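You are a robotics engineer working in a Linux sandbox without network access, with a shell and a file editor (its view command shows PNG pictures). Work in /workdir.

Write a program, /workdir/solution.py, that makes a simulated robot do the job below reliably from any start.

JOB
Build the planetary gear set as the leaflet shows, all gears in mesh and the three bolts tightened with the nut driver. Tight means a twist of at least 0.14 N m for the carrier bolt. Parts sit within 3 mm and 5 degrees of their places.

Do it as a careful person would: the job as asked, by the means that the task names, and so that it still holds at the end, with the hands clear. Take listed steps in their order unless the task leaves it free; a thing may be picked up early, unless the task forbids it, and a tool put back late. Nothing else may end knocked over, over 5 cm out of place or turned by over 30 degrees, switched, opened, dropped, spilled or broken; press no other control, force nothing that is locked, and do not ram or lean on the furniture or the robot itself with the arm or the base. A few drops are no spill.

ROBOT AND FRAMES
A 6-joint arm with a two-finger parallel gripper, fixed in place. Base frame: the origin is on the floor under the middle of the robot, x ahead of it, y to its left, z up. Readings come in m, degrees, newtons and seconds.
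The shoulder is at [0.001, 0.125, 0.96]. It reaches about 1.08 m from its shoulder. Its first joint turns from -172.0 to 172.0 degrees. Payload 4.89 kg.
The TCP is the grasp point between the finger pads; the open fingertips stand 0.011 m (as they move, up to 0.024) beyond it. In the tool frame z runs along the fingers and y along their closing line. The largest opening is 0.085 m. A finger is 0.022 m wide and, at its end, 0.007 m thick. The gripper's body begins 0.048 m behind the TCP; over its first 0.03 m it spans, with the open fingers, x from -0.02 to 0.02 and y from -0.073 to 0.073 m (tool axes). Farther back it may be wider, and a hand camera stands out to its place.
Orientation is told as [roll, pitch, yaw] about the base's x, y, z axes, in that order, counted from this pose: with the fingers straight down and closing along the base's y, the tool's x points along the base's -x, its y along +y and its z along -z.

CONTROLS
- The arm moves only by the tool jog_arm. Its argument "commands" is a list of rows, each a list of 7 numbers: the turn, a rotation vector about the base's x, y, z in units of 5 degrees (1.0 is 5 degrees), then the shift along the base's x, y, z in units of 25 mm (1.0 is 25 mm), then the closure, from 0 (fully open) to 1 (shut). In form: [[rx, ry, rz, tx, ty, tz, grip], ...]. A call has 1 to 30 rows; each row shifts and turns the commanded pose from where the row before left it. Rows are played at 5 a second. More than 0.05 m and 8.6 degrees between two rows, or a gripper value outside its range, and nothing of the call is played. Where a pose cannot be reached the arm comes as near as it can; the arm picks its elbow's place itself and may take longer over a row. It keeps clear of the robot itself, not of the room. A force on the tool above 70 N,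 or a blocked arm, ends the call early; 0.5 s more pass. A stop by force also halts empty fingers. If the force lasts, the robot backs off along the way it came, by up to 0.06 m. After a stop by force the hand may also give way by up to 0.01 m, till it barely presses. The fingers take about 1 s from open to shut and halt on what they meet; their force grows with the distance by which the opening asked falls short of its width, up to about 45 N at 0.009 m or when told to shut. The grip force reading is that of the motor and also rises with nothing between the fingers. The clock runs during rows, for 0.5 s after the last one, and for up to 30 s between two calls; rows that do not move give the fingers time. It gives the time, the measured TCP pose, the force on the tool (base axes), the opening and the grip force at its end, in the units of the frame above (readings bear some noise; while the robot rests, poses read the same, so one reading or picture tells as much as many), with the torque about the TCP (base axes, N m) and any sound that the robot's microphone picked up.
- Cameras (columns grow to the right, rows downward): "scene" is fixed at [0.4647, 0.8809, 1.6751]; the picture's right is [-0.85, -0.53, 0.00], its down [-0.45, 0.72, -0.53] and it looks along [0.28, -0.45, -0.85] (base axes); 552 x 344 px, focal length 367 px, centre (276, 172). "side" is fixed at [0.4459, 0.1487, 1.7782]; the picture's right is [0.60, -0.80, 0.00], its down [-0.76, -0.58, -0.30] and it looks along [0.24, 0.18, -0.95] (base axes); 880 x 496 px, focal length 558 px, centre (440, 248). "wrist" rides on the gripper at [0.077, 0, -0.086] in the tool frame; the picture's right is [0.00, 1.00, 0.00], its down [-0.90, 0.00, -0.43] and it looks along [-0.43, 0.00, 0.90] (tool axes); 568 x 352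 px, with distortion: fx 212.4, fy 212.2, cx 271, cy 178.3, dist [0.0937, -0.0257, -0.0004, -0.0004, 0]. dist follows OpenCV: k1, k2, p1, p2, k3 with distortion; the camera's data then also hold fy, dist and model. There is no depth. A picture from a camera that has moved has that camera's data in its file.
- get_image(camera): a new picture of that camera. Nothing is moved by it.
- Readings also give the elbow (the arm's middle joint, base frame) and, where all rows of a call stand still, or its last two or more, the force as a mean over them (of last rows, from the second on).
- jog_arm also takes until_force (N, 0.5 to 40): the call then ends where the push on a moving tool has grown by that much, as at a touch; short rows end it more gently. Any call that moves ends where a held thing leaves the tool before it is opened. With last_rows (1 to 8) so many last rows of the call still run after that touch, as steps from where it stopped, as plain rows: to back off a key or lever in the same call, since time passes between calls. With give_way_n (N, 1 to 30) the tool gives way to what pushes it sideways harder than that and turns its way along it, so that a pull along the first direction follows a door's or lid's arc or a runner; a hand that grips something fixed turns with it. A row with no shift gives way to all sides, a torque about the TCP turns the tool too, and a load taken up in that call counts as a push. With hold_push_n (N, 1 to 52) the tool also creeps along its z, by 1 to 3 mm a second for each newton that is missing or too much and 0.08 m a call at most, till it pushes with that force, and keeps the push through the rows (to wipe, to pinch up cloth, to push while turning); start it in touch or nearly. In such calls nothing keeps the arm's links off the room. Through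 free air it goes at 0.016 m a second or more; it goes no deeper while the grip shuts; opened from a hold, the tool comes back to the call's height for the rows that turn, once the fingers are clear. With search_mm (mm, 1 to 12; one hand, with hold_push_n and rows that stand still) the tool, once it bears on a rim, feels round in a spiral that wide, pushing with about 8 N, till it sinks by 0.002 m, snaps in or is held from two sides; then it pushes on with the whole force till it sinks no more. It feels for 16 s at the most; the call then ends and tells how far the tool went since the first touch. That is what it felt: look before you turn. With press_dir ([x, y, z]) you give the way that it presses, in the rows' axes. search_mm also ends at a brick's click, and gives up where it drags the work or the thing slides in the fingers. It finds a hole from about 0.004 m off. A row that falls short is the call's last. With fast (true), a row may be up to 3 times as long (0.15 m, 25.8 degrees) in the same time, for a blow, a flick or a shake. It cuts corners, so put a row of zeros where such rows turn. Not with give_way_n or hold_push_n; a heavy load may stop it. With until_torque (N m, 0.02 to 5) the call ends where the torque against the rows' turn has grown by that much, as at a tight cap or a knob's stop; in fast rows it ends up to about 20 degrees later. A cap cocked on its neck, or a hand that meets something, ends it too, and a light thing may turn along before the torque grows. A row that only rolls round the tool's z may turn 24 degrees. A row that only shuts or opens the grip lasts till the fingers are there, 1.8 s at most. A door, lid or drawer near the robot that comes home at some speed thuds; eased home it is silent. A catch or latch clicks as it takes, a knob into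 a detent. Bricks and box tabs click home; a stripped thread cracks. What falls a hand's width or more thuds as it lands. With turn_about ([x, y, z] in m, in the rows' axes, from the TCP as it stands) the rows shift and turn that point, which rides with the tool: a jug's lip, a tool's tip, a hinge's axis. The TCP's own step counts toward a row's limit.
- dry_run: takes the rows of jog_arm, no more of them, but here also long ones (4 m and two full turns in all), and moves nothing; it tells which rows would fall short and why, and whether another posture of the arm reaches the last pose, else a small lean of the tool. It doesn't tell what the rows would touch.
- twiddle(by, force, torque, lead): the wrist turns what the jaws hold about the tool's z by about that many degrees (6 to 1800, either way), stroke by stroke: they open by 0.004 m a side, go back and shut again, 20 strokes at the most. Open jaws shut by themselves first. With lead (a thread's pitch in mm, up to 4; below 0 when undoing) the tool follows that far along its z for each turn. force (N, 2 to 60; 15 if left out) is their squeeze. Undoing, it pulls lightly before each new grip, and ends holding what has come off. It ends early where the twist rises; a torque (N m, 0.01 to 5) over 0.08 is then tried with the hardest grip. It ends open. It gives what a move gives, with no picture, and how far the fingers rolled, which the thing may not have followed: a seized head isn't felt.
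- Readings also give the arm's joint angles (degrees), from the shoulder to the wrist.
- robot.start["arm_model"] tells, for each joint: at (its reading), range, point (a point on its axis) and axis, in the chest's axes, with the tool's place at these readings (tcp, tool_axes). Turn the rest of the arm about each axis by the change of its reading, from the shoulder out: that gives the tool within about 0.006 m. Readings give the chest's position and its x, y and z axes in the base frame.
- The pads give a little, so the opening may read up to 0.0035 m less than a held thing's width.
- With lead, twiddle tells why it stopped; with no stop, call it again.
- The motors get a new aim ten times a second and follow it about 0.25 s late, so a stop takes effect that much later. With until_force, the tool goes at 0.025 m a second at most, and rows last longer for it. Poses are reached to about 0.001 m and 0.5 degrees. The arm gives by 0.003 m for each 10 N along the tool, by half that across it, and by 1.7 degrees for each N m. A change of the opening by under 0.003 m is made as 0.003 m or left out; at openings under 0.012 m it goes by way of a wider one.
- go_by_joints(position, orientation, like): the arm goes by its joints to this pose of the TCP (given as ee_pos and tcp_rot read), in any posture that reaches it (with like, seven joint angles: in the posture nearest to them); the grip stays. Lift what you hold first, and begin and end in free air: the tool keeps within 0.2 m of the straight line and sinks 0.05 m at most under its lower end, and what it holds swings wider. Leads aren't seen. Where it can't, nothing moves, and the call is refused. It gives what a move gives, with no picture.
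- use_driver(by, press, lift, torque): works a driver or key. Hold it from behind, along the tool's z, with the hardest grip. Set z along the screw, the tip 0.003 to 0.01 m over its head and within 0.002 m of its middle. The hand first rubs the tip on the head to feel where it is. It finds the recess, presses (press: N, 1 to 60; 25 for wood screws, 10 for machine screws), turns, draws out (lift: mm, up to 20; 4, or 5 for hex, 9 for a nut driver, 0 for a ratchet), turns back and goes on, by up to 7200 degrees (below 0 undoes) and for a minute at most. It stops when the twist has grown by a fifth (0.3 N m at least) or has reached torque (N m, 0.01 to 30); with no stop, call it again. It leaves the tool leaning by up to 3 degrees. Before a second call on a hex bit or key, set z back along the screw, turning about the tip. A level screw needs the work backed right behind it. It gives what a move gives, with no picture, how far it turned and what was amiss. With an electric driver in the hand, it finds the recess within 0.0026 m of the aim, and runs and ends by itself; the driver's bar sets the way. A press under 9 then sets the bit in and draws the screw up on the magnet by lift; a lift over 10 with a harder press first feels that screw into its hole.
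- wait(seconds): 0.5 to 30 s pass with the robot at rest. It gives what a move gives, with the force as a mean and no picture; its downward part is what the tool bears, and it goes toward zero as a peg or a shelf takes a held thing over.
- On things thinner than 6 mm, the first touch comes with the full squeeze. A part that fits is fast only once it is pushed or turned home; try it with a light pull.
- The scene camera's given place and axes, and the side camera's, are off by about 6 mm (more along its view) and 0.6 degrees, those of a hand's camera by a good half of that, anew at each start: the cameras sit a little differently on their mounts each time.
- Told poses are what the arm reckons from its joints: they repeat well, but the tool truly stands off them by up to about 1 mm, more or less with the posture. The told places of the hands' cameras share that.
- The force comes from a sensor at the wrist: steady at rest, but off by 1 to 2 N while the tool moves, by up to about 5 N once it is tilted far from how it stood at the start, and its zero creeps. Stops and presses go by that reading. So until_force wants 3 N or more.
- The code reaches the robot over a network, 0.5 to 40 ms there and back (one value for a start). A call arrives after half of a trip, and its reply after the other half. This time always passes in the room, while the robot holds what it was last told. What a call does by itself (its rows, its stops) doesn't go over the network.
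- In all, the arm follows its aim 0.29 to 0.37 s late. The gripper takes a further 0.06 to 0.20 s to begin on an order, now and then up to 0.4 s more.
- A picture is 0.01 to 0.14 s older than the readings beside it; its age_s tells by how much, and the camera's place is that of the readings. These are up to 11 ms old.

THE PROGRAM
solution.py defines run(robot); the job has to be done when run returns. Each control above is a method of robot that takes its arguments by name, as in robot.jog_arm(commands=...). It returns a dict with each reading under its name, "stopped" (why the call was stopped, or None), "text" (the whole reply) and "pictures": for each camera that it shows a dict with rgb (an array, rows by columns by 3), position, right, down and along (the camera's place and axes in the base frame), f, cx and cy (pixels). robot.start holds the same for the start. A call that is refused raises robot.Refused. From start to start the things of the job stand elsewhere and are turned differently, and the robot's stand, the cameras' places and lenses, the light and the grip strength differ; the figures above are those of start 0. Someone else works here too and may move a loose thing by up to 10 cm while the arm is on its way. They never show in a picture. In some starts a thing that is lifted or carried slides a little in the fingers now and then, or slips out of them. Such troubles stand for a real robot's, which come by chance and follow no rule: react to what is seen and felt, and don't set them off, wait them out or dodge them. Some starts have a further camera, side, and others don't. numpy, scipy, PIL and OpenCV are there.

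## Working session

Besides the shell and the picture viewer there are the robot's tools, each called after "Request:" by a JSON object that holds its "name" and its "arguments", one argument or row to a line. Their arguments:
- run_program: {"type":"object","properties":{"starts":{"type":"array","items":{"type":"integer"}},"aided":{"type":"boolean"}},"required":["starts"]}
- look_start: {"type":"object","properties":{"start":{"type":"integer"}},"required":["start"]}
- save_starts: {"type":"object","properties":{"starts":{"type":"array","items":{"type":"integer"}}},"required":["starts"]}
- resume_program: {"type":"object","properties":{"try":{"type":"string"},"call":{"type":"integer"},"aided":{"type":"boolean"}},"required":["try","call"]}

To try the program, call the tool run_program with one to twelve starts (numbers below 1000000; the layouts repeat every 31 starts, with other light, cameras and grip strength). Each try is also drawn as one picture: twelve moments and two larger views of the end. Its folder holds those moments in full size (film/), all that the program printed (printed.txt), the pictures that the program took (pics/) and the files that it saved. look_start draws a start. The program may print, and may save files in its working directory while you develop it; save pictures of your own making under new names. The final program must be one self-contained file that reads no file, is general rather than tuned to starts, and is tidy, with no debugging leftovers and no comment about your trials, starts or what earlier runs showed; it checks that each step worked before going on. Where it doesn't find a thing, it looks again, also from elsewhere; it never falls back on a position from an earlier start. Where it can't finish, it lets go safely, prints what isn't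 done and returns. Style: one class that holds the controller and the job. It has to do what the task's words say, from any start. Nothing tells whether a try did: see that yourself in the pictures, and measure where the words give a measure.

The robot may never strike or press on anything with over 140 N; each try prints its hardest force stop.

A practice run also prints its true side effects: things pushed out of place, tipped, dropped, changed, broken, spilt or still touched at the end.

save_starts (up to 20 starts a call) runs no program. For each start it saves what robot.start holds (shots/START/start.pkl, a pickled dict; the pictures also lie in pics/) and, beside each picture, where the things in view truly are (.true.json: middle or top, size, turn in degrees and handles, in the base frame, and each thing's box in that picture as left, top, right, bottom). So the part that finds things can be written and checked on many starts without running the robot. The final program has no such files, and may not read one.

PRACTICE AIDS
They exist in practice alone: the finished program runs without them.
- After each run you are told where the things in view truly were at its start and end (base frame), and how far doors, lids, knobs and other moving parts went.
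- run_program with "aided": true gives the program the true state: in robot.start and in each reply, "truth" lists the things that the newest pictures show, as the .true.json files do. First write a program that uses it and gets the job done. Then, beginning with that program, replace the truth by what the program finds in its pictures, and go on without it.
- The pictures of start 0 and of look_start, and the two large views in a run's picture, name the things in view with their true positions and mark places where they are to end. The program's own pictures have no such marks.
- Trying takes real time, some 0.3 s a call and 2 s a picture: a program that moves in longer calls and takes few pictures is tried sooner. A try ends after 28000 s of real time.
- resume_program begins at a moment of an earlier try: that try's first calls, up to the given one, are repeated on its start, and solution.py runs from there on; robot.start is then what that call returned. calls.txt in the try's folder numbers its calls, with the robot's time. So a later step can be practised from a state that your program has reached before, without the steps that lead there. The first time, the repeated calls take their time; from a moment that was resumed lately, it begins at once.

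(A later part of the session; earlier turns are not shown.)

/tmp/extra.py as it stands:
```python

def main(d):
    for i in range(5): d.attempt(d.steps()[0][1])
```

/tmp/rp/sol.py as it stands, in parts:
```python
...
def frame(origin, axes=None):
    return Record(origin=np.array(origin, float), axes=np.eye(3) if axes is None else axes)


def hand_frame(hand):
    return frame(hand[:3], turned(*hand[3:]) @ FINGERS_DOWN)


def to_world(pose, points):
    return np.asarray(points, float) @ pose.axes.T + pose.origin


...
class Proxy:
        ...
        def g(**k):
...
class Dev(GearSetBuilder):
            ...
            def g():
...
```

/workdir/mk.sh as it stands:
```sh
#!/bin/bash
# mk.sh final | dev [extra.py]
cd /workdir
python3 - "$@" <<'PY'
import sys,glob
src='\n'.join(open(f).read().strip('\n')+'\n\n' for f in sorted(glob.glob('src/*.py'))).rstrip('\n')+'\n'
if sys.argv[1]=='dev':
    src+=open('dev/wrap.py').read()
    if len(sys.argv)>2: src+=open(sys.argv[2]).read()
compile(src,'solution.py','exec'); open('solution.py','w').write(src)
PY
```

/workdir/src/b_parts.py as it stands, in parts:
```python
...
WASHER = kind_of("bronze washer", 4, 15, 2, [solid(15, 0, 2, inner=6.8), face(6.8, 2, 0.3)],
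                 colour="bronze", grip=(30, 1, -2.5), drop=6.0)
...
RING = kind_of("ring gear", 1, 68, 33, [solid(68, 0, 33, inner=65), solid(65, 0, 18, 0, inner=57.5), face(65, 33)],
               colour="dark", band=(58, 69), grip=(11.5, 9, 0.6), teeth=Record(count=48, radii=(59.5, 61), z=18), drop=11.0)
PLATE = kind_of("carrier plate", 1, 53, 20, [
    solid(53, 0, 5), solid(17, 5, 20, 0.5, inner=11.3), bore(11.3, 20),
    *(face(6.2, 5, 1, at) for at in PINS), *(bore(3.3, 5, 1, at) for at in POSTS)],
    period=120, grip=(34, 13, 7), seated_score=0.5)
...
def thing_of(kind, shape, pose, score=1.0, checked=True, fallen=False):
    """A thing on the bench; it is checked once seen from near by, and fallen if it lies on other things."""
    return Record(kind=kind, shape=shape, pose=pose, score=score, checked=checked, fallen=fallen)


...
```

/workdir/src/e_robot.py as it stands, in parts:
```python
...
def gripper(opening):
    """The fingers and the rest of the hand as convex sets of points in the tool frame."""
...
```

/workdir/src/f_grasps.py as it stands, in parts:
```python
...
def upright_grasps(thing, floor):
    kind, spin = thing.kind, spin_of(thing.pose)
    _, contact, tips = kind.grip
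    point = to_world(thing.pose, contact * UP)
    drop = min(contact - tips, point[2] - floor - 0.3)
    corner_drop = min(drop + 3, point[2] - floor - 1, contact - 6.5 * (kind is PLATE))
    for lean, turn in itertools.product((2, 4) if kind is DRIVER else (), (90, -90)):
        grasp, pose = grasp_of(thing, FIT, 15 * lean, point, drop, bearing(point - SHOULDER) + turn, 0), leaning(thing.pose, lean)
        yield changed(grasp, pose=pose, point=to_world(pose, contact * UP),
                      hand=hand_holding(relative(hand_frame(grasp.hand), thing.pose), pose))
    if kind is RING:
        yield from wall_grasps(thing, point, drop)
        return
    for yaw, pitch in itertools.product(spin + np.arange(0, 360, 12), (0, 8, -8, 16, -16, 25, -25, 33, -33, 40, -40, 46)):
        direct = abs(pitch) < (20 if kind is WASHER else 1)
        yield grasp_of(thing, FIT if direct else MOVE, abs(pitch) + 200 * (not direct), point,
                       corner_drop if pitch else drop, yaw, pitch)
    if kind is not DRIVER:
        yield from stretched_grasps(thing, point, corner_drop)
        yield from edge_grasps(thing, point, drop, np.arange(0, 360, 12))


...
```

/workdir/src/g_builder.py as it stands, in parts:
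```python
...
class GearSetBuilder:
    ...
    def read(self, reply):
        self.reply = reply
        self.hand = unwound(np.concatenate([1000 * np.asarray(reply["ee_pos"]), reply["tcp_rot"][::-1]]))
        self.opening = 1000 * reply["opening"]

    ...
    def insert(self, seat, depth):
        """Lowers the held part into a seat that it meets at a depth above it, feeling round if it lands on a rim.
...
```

View /tmp/o.png

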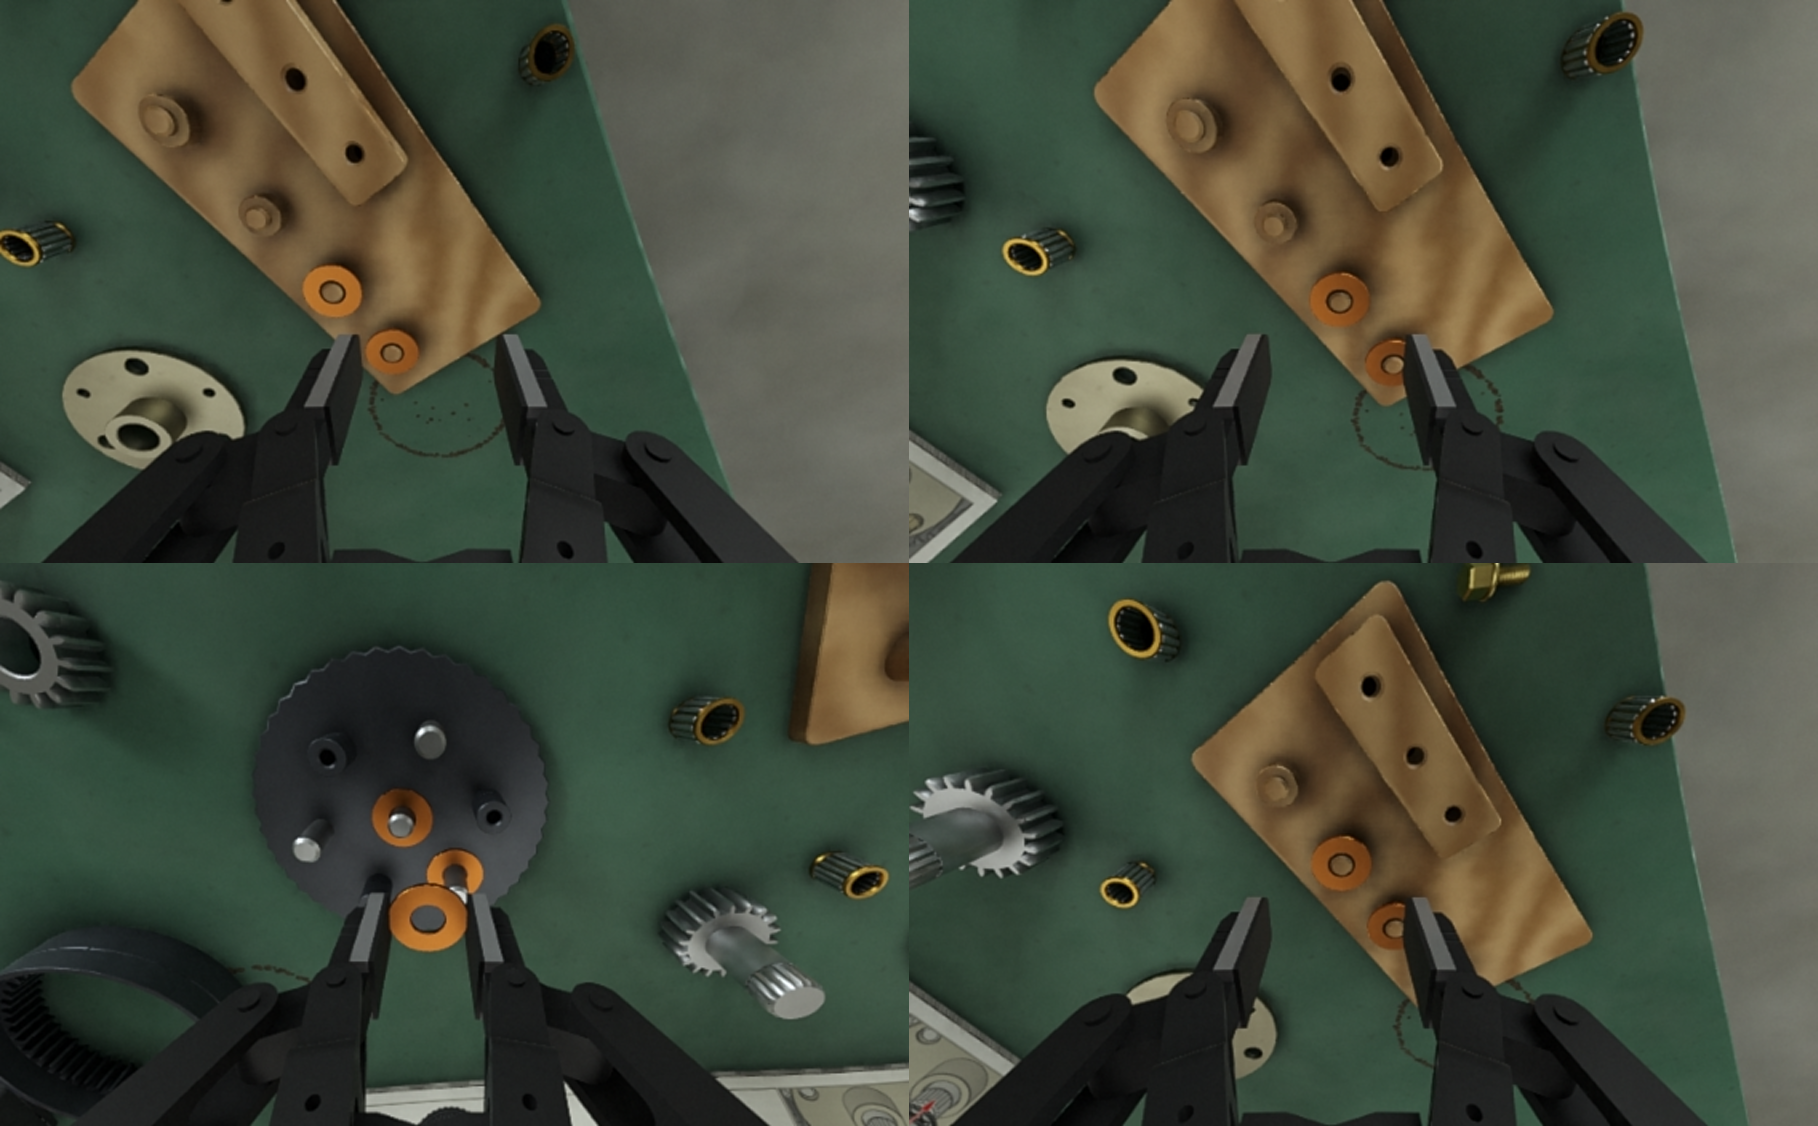

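```bash
cd /workdir && sed -n 1,110p src/e_robot.py
```

```text
# ---------------------------------------------------------------- the arm and the room that it needs

SHOULDER = np.array([60.0, 0.0, 960.0])
UPPER_ARM, FOREARM, WRIST_OFFSET, WRIST_LINK, TOOL_LENGTH = 425.0, 392.0, 134.0, 100.0, 242.0
LINK_RADIUS, HOUSING = 62.0, 26.0
FULL_SPAN = UPPER_ARM + FOREARM
FULL_OPENING, PAD_WIDTH = 85.0, 22.0
MARGINS = (2, 4, 8, 14, 22)


def arm_at(hand):
    """How far the arm is stretched at a hand pose, the angles of its end joints and the middles of its links."""
    tool = hand_frame(hand)
    wrist = tool.origin - TOOL_LENGTH * tool.axes[:, 2]
    swing = bearing(wrist - SHOULDER) - np.degrees(np.arcsin(WRIST_OFFSET / max(level_gap(wrist, SHOULDER), WRIST_OFFSET)))
    side = heading(swing + 90)
    link = unit(np.cross(tool.axes[:, 2], side))
    end = wrist - WRIST_LINK * link - WRIST_OFFSET * side
    span = np.linalg.norm(end - SHOULDER)
    inward = unit(SHOULDER - end)
    bend = np.arccos(np.clip((FOREARM ** 2 + span ** 2 - UPPER_ARM ** 2) / (2 * FOREARM * span), -1, 1))
    forearm = np.cos(bend) * inward + np.sin(bend) * np.cross(side, inward)
    links = np.vstack([wrist - np.outer([0, 0.5 * WRIST_LINK, WRIST_LINK, WRIST_LINK + HOUSING], link),
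                       wrist + np.outer([50, -HOUSING], tool.axes[:, 2]),
                       end + np.outer([0.5 * WRIST_OFFSET, -HOUSING], side),
                       end + np.outer([-HOUSING, *range(0, 251, 50)], forearm)])
    return Record(span=span, swing=swing, twist=bearing(-link @ tool.axes * [1, -1, 1]), links=links)


def reachable(hand, reserve=4.0):
    arm = arm_at(hand)
    return (190 + 10 * reserve < arm.span < FULL_SPAN - reserve
            and abs(arm.twist) < 172 - 2 * reserve and abs(arm.swing) < 165)


def unwound(hand):
    """The same hand pose, with the yaw at which the last joint takes it."""
    arm = arm_at(hand)
    yaw = arm.swing - arm.twist
    return np.array([*hand[:3], yaw + wrap(hand[3] - yaw), *hand[4:]])


def hand_at(pose):
    """The hand pose of a tool frame."""
    angles = Rotation.from_matrix(pose.axes @ FINGERS_DOWN).as_euler("xyz", degrees=True)
    return unwound(np.concatenate([pose.origin, angles[::-1]]))


def hand_holding(grip, pose):
    """The hand pose that brings a part to a pose, given the part's pose in the tool frame."""
    return hand_at(compose(pose, relative(grip, frame(ORIGIN))))


def upright_pitch(grip):
    """The pitch of the hand at which a held part is upright."""
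    return hand_holding(grip, frame(ORIGIN))[4]


def shifted(hand, shift):
    return hand + np.concatenate([shift, np.zeros(3)])


def orbited(hand, point, turn):
    """A hand pose, carried round the vertical through a point."""
    return unwound(np.array([*(point + turned(turn) @ (hand[:3] - point)), hand[3] + turn, *hand[4:]]))


def within_reach(hand):
    """A hand pose, drawn in toward the shoulder if the arm would be fully stretched there."""
    for _ in range(12):
        if arm_at(shifted(hand, 15 * UP)).span > FULL_SPAN - 4:
            hand = shifted(hand, 6 * heading(bearing(SHOULDER - hand[:3])))
    return hand


def fingertip(opening):
    """How far the fingertips stand beyond the TCP; they swing on an arc."""
    return float(np.interp(opening, [0, 13, 26, 38, 51, 68, 85], [23.8, 24.1, 23.6, 22.5, 20.6, 16.7, 10.9]))


def loft(first, second, counts):
    """Points that fill the body between two rectangles, each given as (x from, x to, y from, y to, z)."""
    layers = np.linspace(first, second, counts[2])
    return np.vstack([corners(np.linspace(*row[:2], counts[0]), np.linspace(*row[2:4], counts[1]), row[4:]) for row in layers])


@functools.lru_cache(maxsize=None)
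def gripper(opening):
    """The fingers and the rest of the hand as convex sets of points in the tool frame."""
    tip, half = fingertip(opening), opening / 2
    knuckle = (-15, 15, half, half + 23, tip - 40)
    joint = (-21, 21, max(half - 12, 0), half + 35, tip - 58)
    finger = [loft((-11, 11, half, half + 7, tip), (-11, 11, half, half + 8, tip - 40), (6, 3, 9)),
              loft((-8, 8, half + 1, half + 11, tip - 8), knuckle, (4, 3, 7))]
    linkage = [loft(knuckle, joint, (4, 4, 3)), loft(joint, (-21, 21, 0, half + 35, -78), (4, 6, 4))]
    sides = np.array([[1, 1, 1], [1, -1, 1]])
    return Record(
        fingers=[side * points for side in sides for points in finger],
        linkage=[side * points for side in sides for points in linkage],
        body=np.vstack([*(circle(41, z, 20) for z in range(-85, -190, -13)),
                        loft((-54, -35, -20, 20, -83), (-54, -35, -20, 20, -128), (2, 4, 4)),
                        loft((62, 90, -14, 14, -80), (72, 100, -14, 14, -115), (3, 3, 4))]))


def relief_of(chart, surroundings, things):
    """The heights of everything on the bench, widened by each of the margins and by the arm's radius."""
    heights = surroundings.copy()
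    solids = [points for thing in things for points in bodies(thing.shape, thing.pose)]
    for points in sorted(solids, key=lambda points: points[:, 2].max()):
```

```bash
cd /workdir && python3 - <<'E'
import cv2,numpy as np
ims=[cv2.resize(cv2.imread('/workdir/runs/070_start513/pics/%s_wrist.png'%n),None,fx=1.4,fy=1.4,interpolation=cv2.INTER_CUBIC) for n in ('122','124','133','119')]
cv2.imwrite('/tmp/o.png',np.vstack([np.hstack(ims[:2]),np.hstack(ims[2:])]))
E
grep -n -A5 'PICK' runs/070_start513/log.txt | head -28 | cut -c1-200; sed -n 110,184p src/e_robot.py | grep -n -A12 "def pinching\|def margin_at"
```

```text
29:PICK #44 bronze washer fit cost 1.3 [655.08 588.49 778.34  60.     0.     0.  ] 42
30-   #45 jog 1  t=132 [656.2 589.1 823.5] [59.9 -0.1  0. ] F [0.2, 0.3, -0.3] M [-0.06, 0.04, 0.03] op 42.3 0.1    
31-   #46 jog 2  t=133 [655.3 588.7 823.8] [59.9 -0.1  0. ] F [0.2, 0.0, 0.2] M [-0.01, 0.04, 0.02] op 42.3 0.0    
32-   #47 jog 16 {'until_force': 5.0} t=137 [655.1 588.4 778.9] [59.9 -0.1  0. ] F [0.0, 0.0, 0.3] M [-0.01, -0.03, 0.01] op 42.3 0.0    
33-   #48 jog 1  t=138 [655.1 588.4 778.9] [59.9 -0.1  0. ] F [0.0, -0.2, 0.6] M [0.03, -0.06, 0.01] op 29.7 33.4    
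34-   #49 jog 3  t=140 [655.1 588.6 793.8] [59.9 -0.1  0. ] F [-0.5, -0.3, -0.1] M [0.04, -0.09, -0.02] op 29.7 33.5    
--
52:PICK #64 bronze washer fit cost 1.3 [649.26 636.38 778.34  60.     0.     0.  ] 42
53-   #65 jog 1  t=160 [650.4 635.6 823.5] [60.   0.1 -0.1] F [-0.3, -0.2, 0.1] M [0.03, -0.04, 0.01] op 42.8 0.1    
54-   #66 jog 2  t=161 [648.8 636.  823.6] [60.   0.1 -0.1] F [-0.5, -0.3, 0.4] M [0.05, -0.08, 0.02] op 42.3 0.0    
55-   #67 jog 16 {'until_force': 5.0} t=165 [649.1 636.4 778.6] [60.   0.1 -0.1] F [-0.4, -0.2, 0.7] M [0.02, -0.07, 0.01] op 42.3 0.0    
56-   #68 jog 1  t=167 [649.2 636.4 778.8] [60.   0.1 -0.1] F [-0.3, -0.6, 1.0] M [0.05, -0.04, 0.0] op 29.7 34.2    
57-   #69 jog 3  t=168 [649.  636.5 793.4] [60.   0.1 -0.1] F [-0.2, -0.1, -0.2] M [0.03, -0.02, 0.0] op 29.7 34.1    
--
74:PICK #83 bronze washer fit cost 1.2 [643.28 683.91 778.34  60.     0.     0.  ] 42
75-   #84 jog 1  t=189 [643.4 683.7 823.9] [60.1  0.   0. ] F [-0.1, -0.2, -0.2] M [0.02, -0.01, 0.0] op 42.3 0.0    
76-   #85 jog 2  t=190 [643.4 683.7 823.9] [60.1  0.   0. ] F [0.1, -0.1, 0.0] M [0.01, 0.03, 0.0] op 42.3 0.0    
77-   #86 jog 16 {'until_force': 5.0} t=194 [643.3 683.8 779. ] [60.1  0.1  0. ] F [-0.3, -0.5, 0.4] M [0.08, -0.05, 0.01] op 42.3 0.1    
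78-   #87 jog 1  t=196 [643.4 683.8 779.2] [60.  0.  0.] F [-0.5, -0.1, 0.4] M [0.0, -0.08, 0.01] op 29.7 33.7    
79-   #88 jog 3  t=197 [643.7 683.7 793.7] [60.   0.1  0. ] F [-0.2, -0.2, -0.3] M [0.0, -0.04, 0.0] op 29.7 34.1    
--
97:PICK #103 bronze washer fit cost 10.1 [637.69 735.66 782.15  84.    -8.     0.  ] 42
98-   #104 jog 1  t=220 [638.3 736.  827.8] [83.9 -7.8 -0.1] F [-1.0, -0.6, 0.2] M [0.05, -0.16, -0.02] op 41.6 0.0    
99-   #105 jog 2  t=221 [638.3 736.  827.9] [83.9 -7.8 -0.1] F [-0.4, -0.4, 0.2] M [0.0, -0.08, -0.01] op 41.6 0.0    
100-   #106 jog 16 {'until_force': 5.0} t=225 [638.2 735.9 782.8] [83.9 -7.8 -0.1] F [-0.1, -0.8, 0.3] M [0.09, -0.01, 0.0] op 41.6 0.3    
101-   #107 jog 1  t=226 [638.7 736.  790.3] [83.9 -8.  -0.2] F [-0.2, -2.8, 11.6] M [0.06, 0.01, -0.01] op 3.9 30.3    
102-   #108 jog 1  t=228 [638.7 736.1 790.2] [83.9 -7.8 -0.1] F [-0.3, -0.5, 0.3] M [0.06, -0.05, -0.02] op 41.6 0.0    
--
18:def margin_at(relief, hand, opening):
19-    """The widest margin that a hand keeps on its way down to a pose, or 0 if it can't get there."""
20-    margin = 0
21-    if reachable(hand) and reachable(shifted(hand, 60 * UP)):
22-        for level, width in enumerate(MARGINS[:-1]):
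23-            if lift_needed(relief, hand, opening, level) > 0:
24-                break
25-            margin = width
26-    return margin
27-
28-
29-def crowding(thing, hand, opening):
30-    """A measure of how near the hand comes to the round pieces of a thing; a touch counts as 1."""
--
47:def pinching(point, drop, width, yaw, pitch):
48-    """The hand pose at which the pads meet on a point, with their lowest corners a drop below it."""
49-    side = 1 if pitch >= 0 else -1
50-    corner = point - drop * UP + side * np.mean(pad_chord(drop, pitch)) * heading(yaw)
51-    origin = corner - turned(yaw, pitch) @ FINGERS_DOWN @ [-side * PAD_WIDTH / 2, 0, fingertip(width)]
52-    return unwound(np.array([*origin, yaw, pitch, 0.0]))
53-
54-
55-def path_between(start, goal, height_needed):
56-    """Hand poses that lead from one to another over everything in between, or None.
57-
58-    Where the straight way is out of reach, the path bulges in or out, and the hand stands upright on the way.
59-    """
```

View /tmp/o.png

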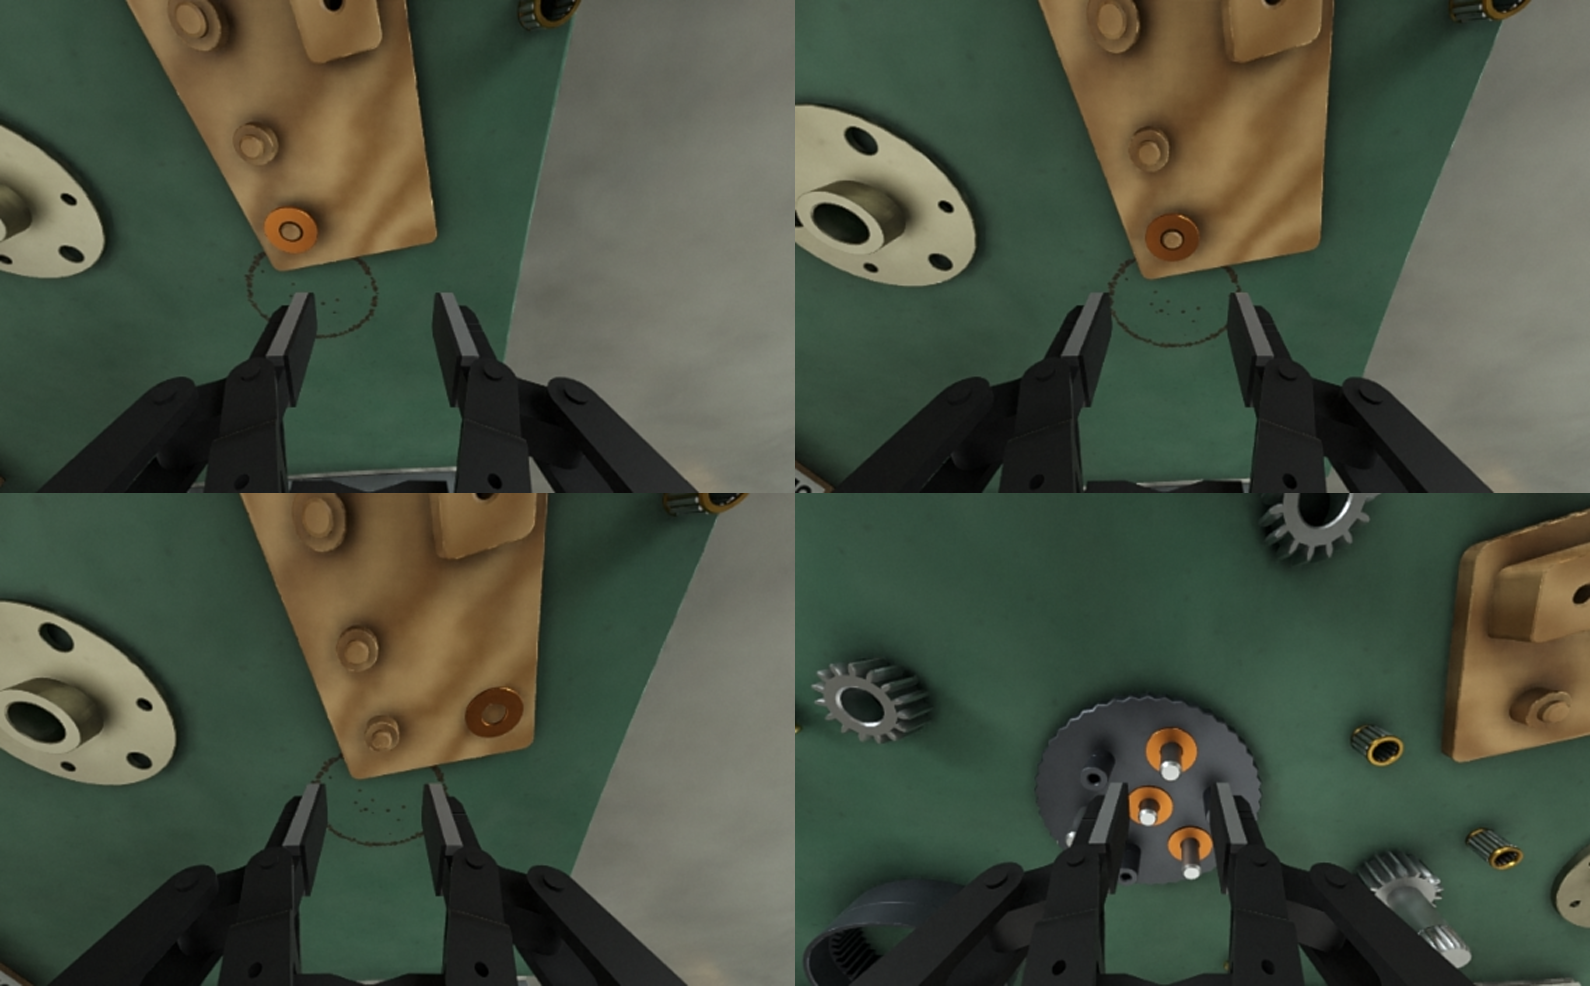

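```bash
cd /workdir && python3 - <<'E'
import sys; sys.path.insert(0,'dev'); from ed import *
sub('src/f_grasps.py',"corner_drop = min(drop + 3, point[2] - floor - 1, contact - 6.5 * (kind is PLATE))","corner_drop = min(drop + (0.5 if kind is PLATE else 3), point[2] - floor - 1)")
E
grep -n -A8 "def pad_chord" src/e_robot.py; ./mk.sh dev /tmp/extra.py; python3 - <<'E'
exec(open('/workdir/dev/pre.py').read())
for z,floor in ((758,750.01),(740,740.01),(749,749.01)):
    t=thing_of(WASHER,WASHER.shape,frame(np.array([637,732,z*1.0])))
    gs=list(upright_grasps(t,floor))
    print(z,[(g.purpose,g.hand[4],round(to_world(hand_frame(g.hand),np.vstack(gripper(30).fingers))[:,2].min()-z,1)) for g in gs[:7]], len(gs), all(np.isfinite(g.hand).all() for g in gs))
E
```

```text
149:def pad_chord(drop, pitch):
150-    """Where a level line, at a height above a pad's lowest corner, enters and leaves the pad."""
151-    tilt = np.radians(max(abs(pitch), 1e-3))
152-    behind = drop * np.tan(tilt)
153-    return -behind, min(drop / np.tan(tilt), PAD_WIDTH / np.cos(tilt) - behind)
154-
155-
156-def pinching(point, drop, width, yaw, pitch):
157-    """The hand pose at which the pads meet on a point, with their lowest corners a drop below it."""
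758 [('fit', np.float64(0.0), np.float64(-2.5)), ('fit', np.float64(8.0), np.float64(-5.5)), ('fit', np.float64(-8.0), np.float64(-5.5)), ('fit', np.float64(16.0), np.float64(-5.5)), ('fit', np.float64(-16.0), np.float64(-5.5)), ('move', np.float64(25.0), np.float64(-5.5)), ('move', np.float64(-25.0), np.float64(-5.5))] 496 True
740 [('fit', np.float64(0.0), np.float64(0.3)), ('fit', np.float64(8.0), np.float64(1.0)), ('fit', np.float64(-8.0), np.float64(1.0)), ('fit', np.float64(16.0), np.float64(1.0)), ('fit', np.float64(-16.0), np.float64(1.0)), ('move', np.float64(25.0), np.float64(1.0)), ('move', np.float64(-25.0), np.float64(1.0))] 488 True
749 [('fit', np.float64(0.0), np.float64(0.3)), ('fit', np.float64(8.0), np.float64(1.0)), ('fit', np.float64(-8.0), np.float64(1.0)), ('fit', np.float64(16.0), np.float64(1.0)), ('fit', np.float64(-16.0), np.float64(1.0)), ('move', np.float64(25.0), np.float64(1.0)), ('move', np.float64(-25.0), np.float64(1.0))] 488 True
```

```bash
cd /workdir && python3 - <<'E'
import sys; sys.path.insert(0,'dev'); from ed import *
sub('src/f_grasps.py',"""    drop = min(contact - tips, point[2] - floor - 0.3)
    corner_drop = min(drop + (0.5 if kind is PLATE else 3), point[2] - floor - 1)
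""","""    room = point[2] - floor - (0.3 if kind in (WASHER, RING) else 1)
    drop = min(contact - tips, room)
    corner_drop = min(drop + (0.5 if kind is PLATE else 3), room)
""")
E
./mk.sh dev /tmp/extra.py; sed -n 19,28p src/f_grasps.py
```

```text
def upright_grasps(thing, floor):
    kind, spin = thing.kind, spin_of(thing.pose)
    _, contact, tips = kind.grip
    point = to_world(thing.pose, contact * UP)
    room = point[2] - floor - (0.3 if kind in (WASHER, RING) else 1)
    drop = min(contact - tips, room)
    corner_drop = min(drop + (0.5 if kind is PLATE else 3), room)
    for lean, turn in itertools.product((2, 4) if kind is DRIVER else (), (90, -90)):
```

Request:
{"name": "run_program", "arguments": {
  "starts": [513,544,232],
  "aided": true
}}

```text
start 513: the program ran to its end; ended at 237 s after 115 calls; force stops 0; side effects: none; picture: runs/071_start513/film.png
truly, at the start (base frame, m): planet carrier middle [0.688, 0.382, 0.757], turned -89.0 degrees; bronze thrust washer middle [0.637, 0.732, 0.759], turned -83.0 degrees; bronze thrust washer middle [0.643, 0.684, 0.759], turned -83.0 degrees; bronze thrust washer middle [0.649, 0.636, 0.759], turned -83.0 degrees; bronze thrust washer middle [0.655, 0.589, 0.759], turned -83.0 degrees; needle bearing middle [0.754, 0.596, 0.749], turned -26.0 degrees; planet gear middle [0.599, 0.256, 0.749], turned 16.0 degrees; needle bearing middle [0.666, 0.517, 0.749], turned -178.0 degrees; planet gear middle [0.592, 0.126, 0.749], turned 100.0 degrees; needle bearing middle [0.508, 0.644, 0.749], turned -66.0 degrees; planet gear middle [0.55, 0.478, 0.749], turned -38.0 degrees; sun gear middle [0.783, 0.541, 0.768], turned -97.0 degrees; ring gear middle [0.798,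 0.187, 0.756], turned 164.0 degrees; carrier plate middle [0.802, 0.707, 0.75], turned 119.0 degrees; thrust bearing middle [0.746, 0.003, 0.745], turned -107.0 degrees; carrier bolt middle [0.873, 0.421, 0.747], turned 33.0 degrees
truly, at the end (base frame, m): planet carrier middle [0.688, 0.382, 0.757], turned -89.0 degrees; bronze thrust washer middle [0.688, 0.34, 0.751], turned -61.0 degrees; bronze thrust washer middle [0.652, 0.402, 0.751], turned -24.0 degrees; bronze thrust washer middle [0.723, 0.403, 0.751], turned -93.0 degrees; bronze thrust washer middle [0.687, 0.382, 0.751], turned -144.0 degrees; needle bearing middle [0.754, 0.596, 0.749], turned -26.0 degrees; planet gear middle [0.599, 0.256, 0.749], turned 16.0 degrees; needle bearing middle [0.666, 0.517, 0.749], turned -178.0 degrees; planet gear middle [0.592, 0.126, 0.749], turned 100.0 degrees; needle bearing middle [0.508, 0.644, 0.749], turned -66.0 degrees; planet gear middle [0.55, 0.478, 0.749], turned -38.0 degrees; sun gear middle [0.783, 0.541, 0.768], turned -97.0 degrees; ring gear middle [0.798, 0.187, 0.756], turned 164.0 degrees; carrier plate middle [0.802, 0.707, 0.75], turned 119.0 degrees; thrust bearing middle [0.746, 0.003, 0.745], turned -107.0 degrees; carrier bolt middle [0.873, 0.421, 0.747], turned 33.0 degrees

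start 544: the program ran to its end; ended at 248 s after 118 calls; force stops 0; side effects: none; picture: runs/071_start544/film.png
truly, at the start (base frame, m): planet carrier middle [0.688, 0.382, 0.757], turned -89.0 degrees; bronze thrust washer middle [0.637, 0.732, 0.759], turned -83.0 degrees; bronze thrust washer middle [0.643, 0.684, 0.759], turned -83.0 degrees; bronze thrust washer middle [0.649, 0.636, 0.759], turned -83.0 degrees; bronze thrust washer middle [0.655, 0.589, 0.759], turned -83.0 degrees; needle bearing middle [0.754, 0.596, 0.749], turned -26.0 degrees; planet gear middle [0.599, 0.256, 0.749], turned 16.0 degrees; needle bearing middle [0.666, 0.517, 0.749], turned -178.0 degrees; planet gear middle [0.592, 0.126, 0.749], turned 100.0 degrees; needle bearing middle [0.508, 0.644, 0.749], turned -66.0 degrees; planet gear middle [0.55, 0.478, 0.749], turned -38.0 degrees; sun gear middle [0.783, 0.541, 0.768], turned -97.0 degrees; ring gear middle [0.798, 0.187, 0.756], turned 164.0 degrees; carrier plate middle [0.802, 0.707, 0.75], turned 119.0 degrees; thrust bearing middle [0.746, 0.003, 0.745], turned -107.0 degrees; carrier bolt middle [0.873, 0.421, 0.747], turned 33.0 degrees
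truly, at the end (base frame, m): planet carrier middle [0.688, 0.382, 0.757], turned -89.0 degrees; bronze thrust washer middle [0.688, 0.34, 0.751], turned -61.0 degrees; bronze thrust washer middle [0.651, 0.402, 0.751], turned -144.0 degrees; bronze thrust washer middle [0.723, 0.403, 0.751], turned -134.0 degrees; bronze thrust washer middle [0.687, 0.382, 0.751], turned -145.0 degrees; needle bearing middle [0.754, 0.596, 0.749], turned -26.0 degrees; planet gear middle [0.599, 0.256, 0.749], turned 16.0 degrees; needle bearing middle [0.666, 0.517, 0.749], turned -178.0 degrees; planet gear middle [0.592, 0.126, 0.749], turned 100.0 degrees; needle bearing middle [0.508, 0.644, 0.749], turned -66.0 degrees; planet gear middle [0.55, 0.478, 0.749], turned -38.0 degrees; sun gear middle [0.783, 0.541, 0.768], turned -97.0 degrees; ring gear middle [0.798, 0.187, 0.756], turned 164.0 degrees; carrier plate middle [0.802, 0.707, 0.75], turned 119.0 degrees; thrust bearing middle [0.746, 0.003, 0.745], turned -107.0 degrees; carrier bolt middle [0.873, 0.421, 0.747], turned 33.0 degrees

start 232: the program ran to its end; ended at 395 s after 192 calls; force stops 0; side effects: none; picture: runs/071_start232/film.png
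truly, at the start (base frame, m): planet carrier middle [0.606, 0.268, 0.757], turned 177.0 degrees; bronze thrust washer middle [0.569, 0.565, 0.759], turned -89.0 degrees; bronze thrust washer middle [0.57, 0.517, 0.759], turned -89.0 degrees; bronze thrust washer middle [0.57, 0.469, 0.759], turned -89.0 degrees; bronze thrust washer middle [0.571, 0.421, 0.759], turned -89.0 degrees; needle bearing middle [0.431, 0.551, 0.749], turned -153.0 degrees; planet gear middle [0.485, 0.326, 0.749], turned 76.0 degrees; needle bearing middle [0.783, 0.407, 0.749], turned -36.0 degrees; planet gear middle [0.585, -0.189, 0.749], turned -129.0 degrees; needle bearing middle [0.42, 0.428, 0.749], turned 37.0 degrees; planet gear middle [0.525, -0.12, 0.749], turned -176.0 degrees; sun gear middle [0.665, 0.404, 0.768], turned -53.0 degrees; ring gear middle [0.645, 0.077, 0.756], turned -54.0 degrees; carrier plate middle [0.799, 0.581, 0.75], turned 84.0 degrees; thrust bearing middle [0.479, -0.002, 0.745], turned -140.0 degrees; carrier bolt middle [0.473, 0.143, 0.747], turned 28.0 degrees
truly, at the end (base frame, m): planet carrier middle [0.606, 0.268, 0.757], turned 177.0 degrees; bronze thrust washer middle [0.624, 0.231, 0.751], turned -178.0 degrees; bronze thrust washer middle [0.564, 0.27, 0.751], turned -118.0 degrees; bronze thrust washer middle [0.628, 0.303, 0.751], turned -117.0 degrees; bronze thrust washer middle [0.605, 0.268, 0.751], turned -113.0 degrees; needle bearing middle [0.431, 0.551, 0.749], turned -153.0 degrees; planet gear middle [0.485, 0.326, 0.749], turned 76.0 degrees; needle bearing middle [0.783, 0.407, 0.749], turned -36.0 degrees; planet gear middle [0.585, -0.189, 0.749], turned -129.0 degrees; needle bearing middle [0.42, 0.428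, 0.749], turned 37.0 degrees; planet gear middle [0.525, -0.12, 0.749], turned -176.0 degrees; sun gear middle [0.665, 0.404, 0.768], turned -53.0 degrees; ring gear middle [0.645, 0.077, 0.756], turned -54.0 degrees; carrier plate middle [0.799, 0.581, 0.75], turned 84.0 degrees; thrust bearing middle [0.479, -0.002, 0.745], turned -140.0 degrees; carrier bolt middle [0.473, 0.143, 0.747], turned 28.0 degrees
```

```bash
cd /workdir && for s in 513 544 232; do echo == $s; grep 'PICK\|TROUBLE\|GRIP' runs/071_start$s/log.txt | cut -c1-200; done
```

```text
== 513
PICK #44 bronze washer fit cost 1.3 [655.12 588.55 778.14  60.     0.     0.  ] 42
GRIP #53 bronze washer [-0.58 -0.27 20.79] change [-0.28 -0.27  0.  ] [0. 0. 0.] score 0.90 TRUE d=[ 0.65 -0.76 -0.49] tilt 0 
PICK #63 bronze washer fit cost 1.3 [649.32 636.48 778.14  60.     0.     0.  ] 42
GRIP #72 bronze washer [-0.26  0.05 20.99] change [0.11 0.05 0.  ] [0. 0. 0.] score 0.83 TRUE d=[-0.16  0.3  -0.59] tilt 0 
PICK #82 bronze washer fit cost 1.2 [643.13 683.97 778.14  60.     0.     0.  ] 42
GRIP #91 bronze washer [ 0.53 -0.   20.79] change [ 0.02 -0.    0.  ] [0. 0. 0.] score 0.73 TRUE d=[ 0.63 -0.42 -0.49] tilt 0 
PICK #101 bronze washer fit cost 9.9 [636.58 729.32 776.45  72.    -8.     0.  ] 42
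GRIP #110 bronze washer [ 0.19 -0.17 19.84] change [-0.14 -0.17  0.  ] [0. 0. 0.] score 0.85 TRUE d=[-0.11  0.87 -1.07] tilt 0 
== 544
PICK #44 bronze washer fit cost 1.3 [655.26 588.86 778.    60.     0.     0.  ] 42
GRIP #53 bronze washer [-0.71  0.15 21.93] change [-0.35  0.15  0.  ] [0. 0. 0.] score 0.90 TRUE d=[ 0.59  0.07 -1.43] tilt 0 
PICK #63 bronze washer fit cost 1.3 [649.17 636.57 778.    60.     0.     0.  ] 42
GRIP #72 bronze washer [-0.6   0.09 22.03] change [-0.33  0.09  0.  ] [0. 0. 0.] score 0.86 TRUE d=[ 0.14 -0.24 -0.33] tilt 0 
PICK #82 bronze washer fit cost 1.2 [643.28 684.25 778.    60.     0.     0.  ] 42
GRIP #91 bronze washer [-0.26  0.11 20.83] change [-0.36  0.11  0.  ] [0. 0. 0.] score 0.75 TRUE d=[ 0.46  0.52 -0.53] tilt 0 
PICK #102 bronze washer fit cost 9.9 [636.43 729.53 776.31  72.    -8.     0.  ] 42
GRIP #111 bronze washer [-0.26 -0.17 18.01] change [-0.29 -0.16  0.  ] [0. 0. 0.] score 0.73 TRUE d=[ 0.08  0.76 -0.68] tilt 0 
== 232
PICK #54 bronze washer fit cost 1.2 [570.51 421.27 778.65  48.     0.     0.  ] 42
GRIP #63 bronze washer [ 0.24  0.09 20.09] change [-0.25  0.1   0.  ] [0. 0. 0.] score 0.93 TRUE d=[-0.67  0.11  0.11] tilt 0 
PICK #73 bronze washer fit cost 1.1 [569.93 469.34 778.65  48.     0.     0.  ] 42
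TROUBLE #80 RuntimeError('the bronze washer slipped out of the fingers') in ['fit', 'bring_to_seat', 'views_over', 'look_from', 'travel', 'follow', 'play']
PICK #138 bronze washer fit cost 1.1 [570.31 468.77 778.65  48.     0.     0.  ] 42
GRIP #147 bronze washer [-0.22  0.21 21.09] change [-0.38  0.21  0.  ] [0. 0. 0.] score 0.88 TRUE d=[-0.08  0.25 -1.29] tilt 2 
PICK #158 bronze washer fit cost 1.1 [569.27 517.32 778.65  48.     0.     0.  ] 42
GRIP #167 bronze washer [ 0.03  0.2  21.49] change [0.  0.2 0. ] [0. 0. 0.] score 0.84 TRUE d=[ 0.24  0.99 -0.19] tilt 0 
PICK #177 bronze washer fit cost 1.0 [568.37 565.47 778.65  48.     0.     0.  ] 42
GRIP #186 bronze washer [-0.14  0.35 21.59] change [-0.47  0.35  0.  ] [0. 0. 0.] score 0.91 TRUE d=[ 0.12  0.09 -0.79] tilt 0 
```

```bash
cd /workdir && ./mk.sh final && cp solution.py dev/final_072.py && (python3 -m pyflakes solution.py 2>&1 | head); wc solution.py; grep -c "^class " solution.py; grep -n "open(\|truth\|pickle\|print(" solution.py; sed -n 1,25p solution.py; awk 'length>132' solution.py | wc -l; ls runs | sed 's/.*start//' | sort -n | uniq | tr '\n' ' '
```

```text
python3.13: No module named pyflakes
 1869 11904 98031 solution.py
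1
498:def footprint(chart, thing):
678:    for block in (footprint(chart, thing) for thing in things if thing.kind is BLOCK):
730:        ground = np.any([bare, *(footprint(chart, thing) for thing in things)], axis=0)
1282:            bare |= depth_within(chart, ~footprint(chart, thing)) < (70 if thing.kind is DRIVER else 14)
1860:                print(f"Stopped because {trouble}. Not done: {'; '.join(name for name, _ in steps)}.")
1864:            print("The gear set is built and its bolts are tight.")
"""Builds the planetary gear set of the leaflet with a six-joint arm and its wrist camera.

Lengths are in millimetres and angles in degrees.  A hand pose is the array
[x, y, z, yaw, pitch, roll] of the TCP; a positive pitch lifts the camera over the fingers.
A part's pose is its origin, in the middle of its underside, and its axes.
"""
import contextlib
import functools
import itertools
from types import SimpleNamespace as Record

import cv2
import numpy as np
from scipy import ndimage, optimize
from scipy.spatial.transform import Rotation

ORIGIN = np.zeros(3)
UP = np.array([0.0, 0.0, 1.0])
YAW = np.array([0.0, 0.0, 0.0, 1.0, 0.0, 0.0])
FINGERS_DOWN = np.diag([-1.0, 1.0, -1.0])
NOMINAL_BENCH_HEIGHT = 740.0


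# ---------------------------------------------------------------- geometry

3
0 1 2 3 4 5 6 7 8 9 10 11 12 13 14 15 16 17 18 19 20 21 22 23 24 25 28 31 124 125 129 142 150 151 153 154 219 220 221 222 224 225 226 227 228 229 232 233 235 243 244 310 311 312 323 324 327 329 330 344 345 346 347 348 349 350 351 352 353 356 357 359 362 363 364 365 366 367 368 369 370 371 372 404 407 411 415 419 423 427 431 500 501 502 503 504 505 506 507 508 509 510 511 512 513 514 515 544 
```

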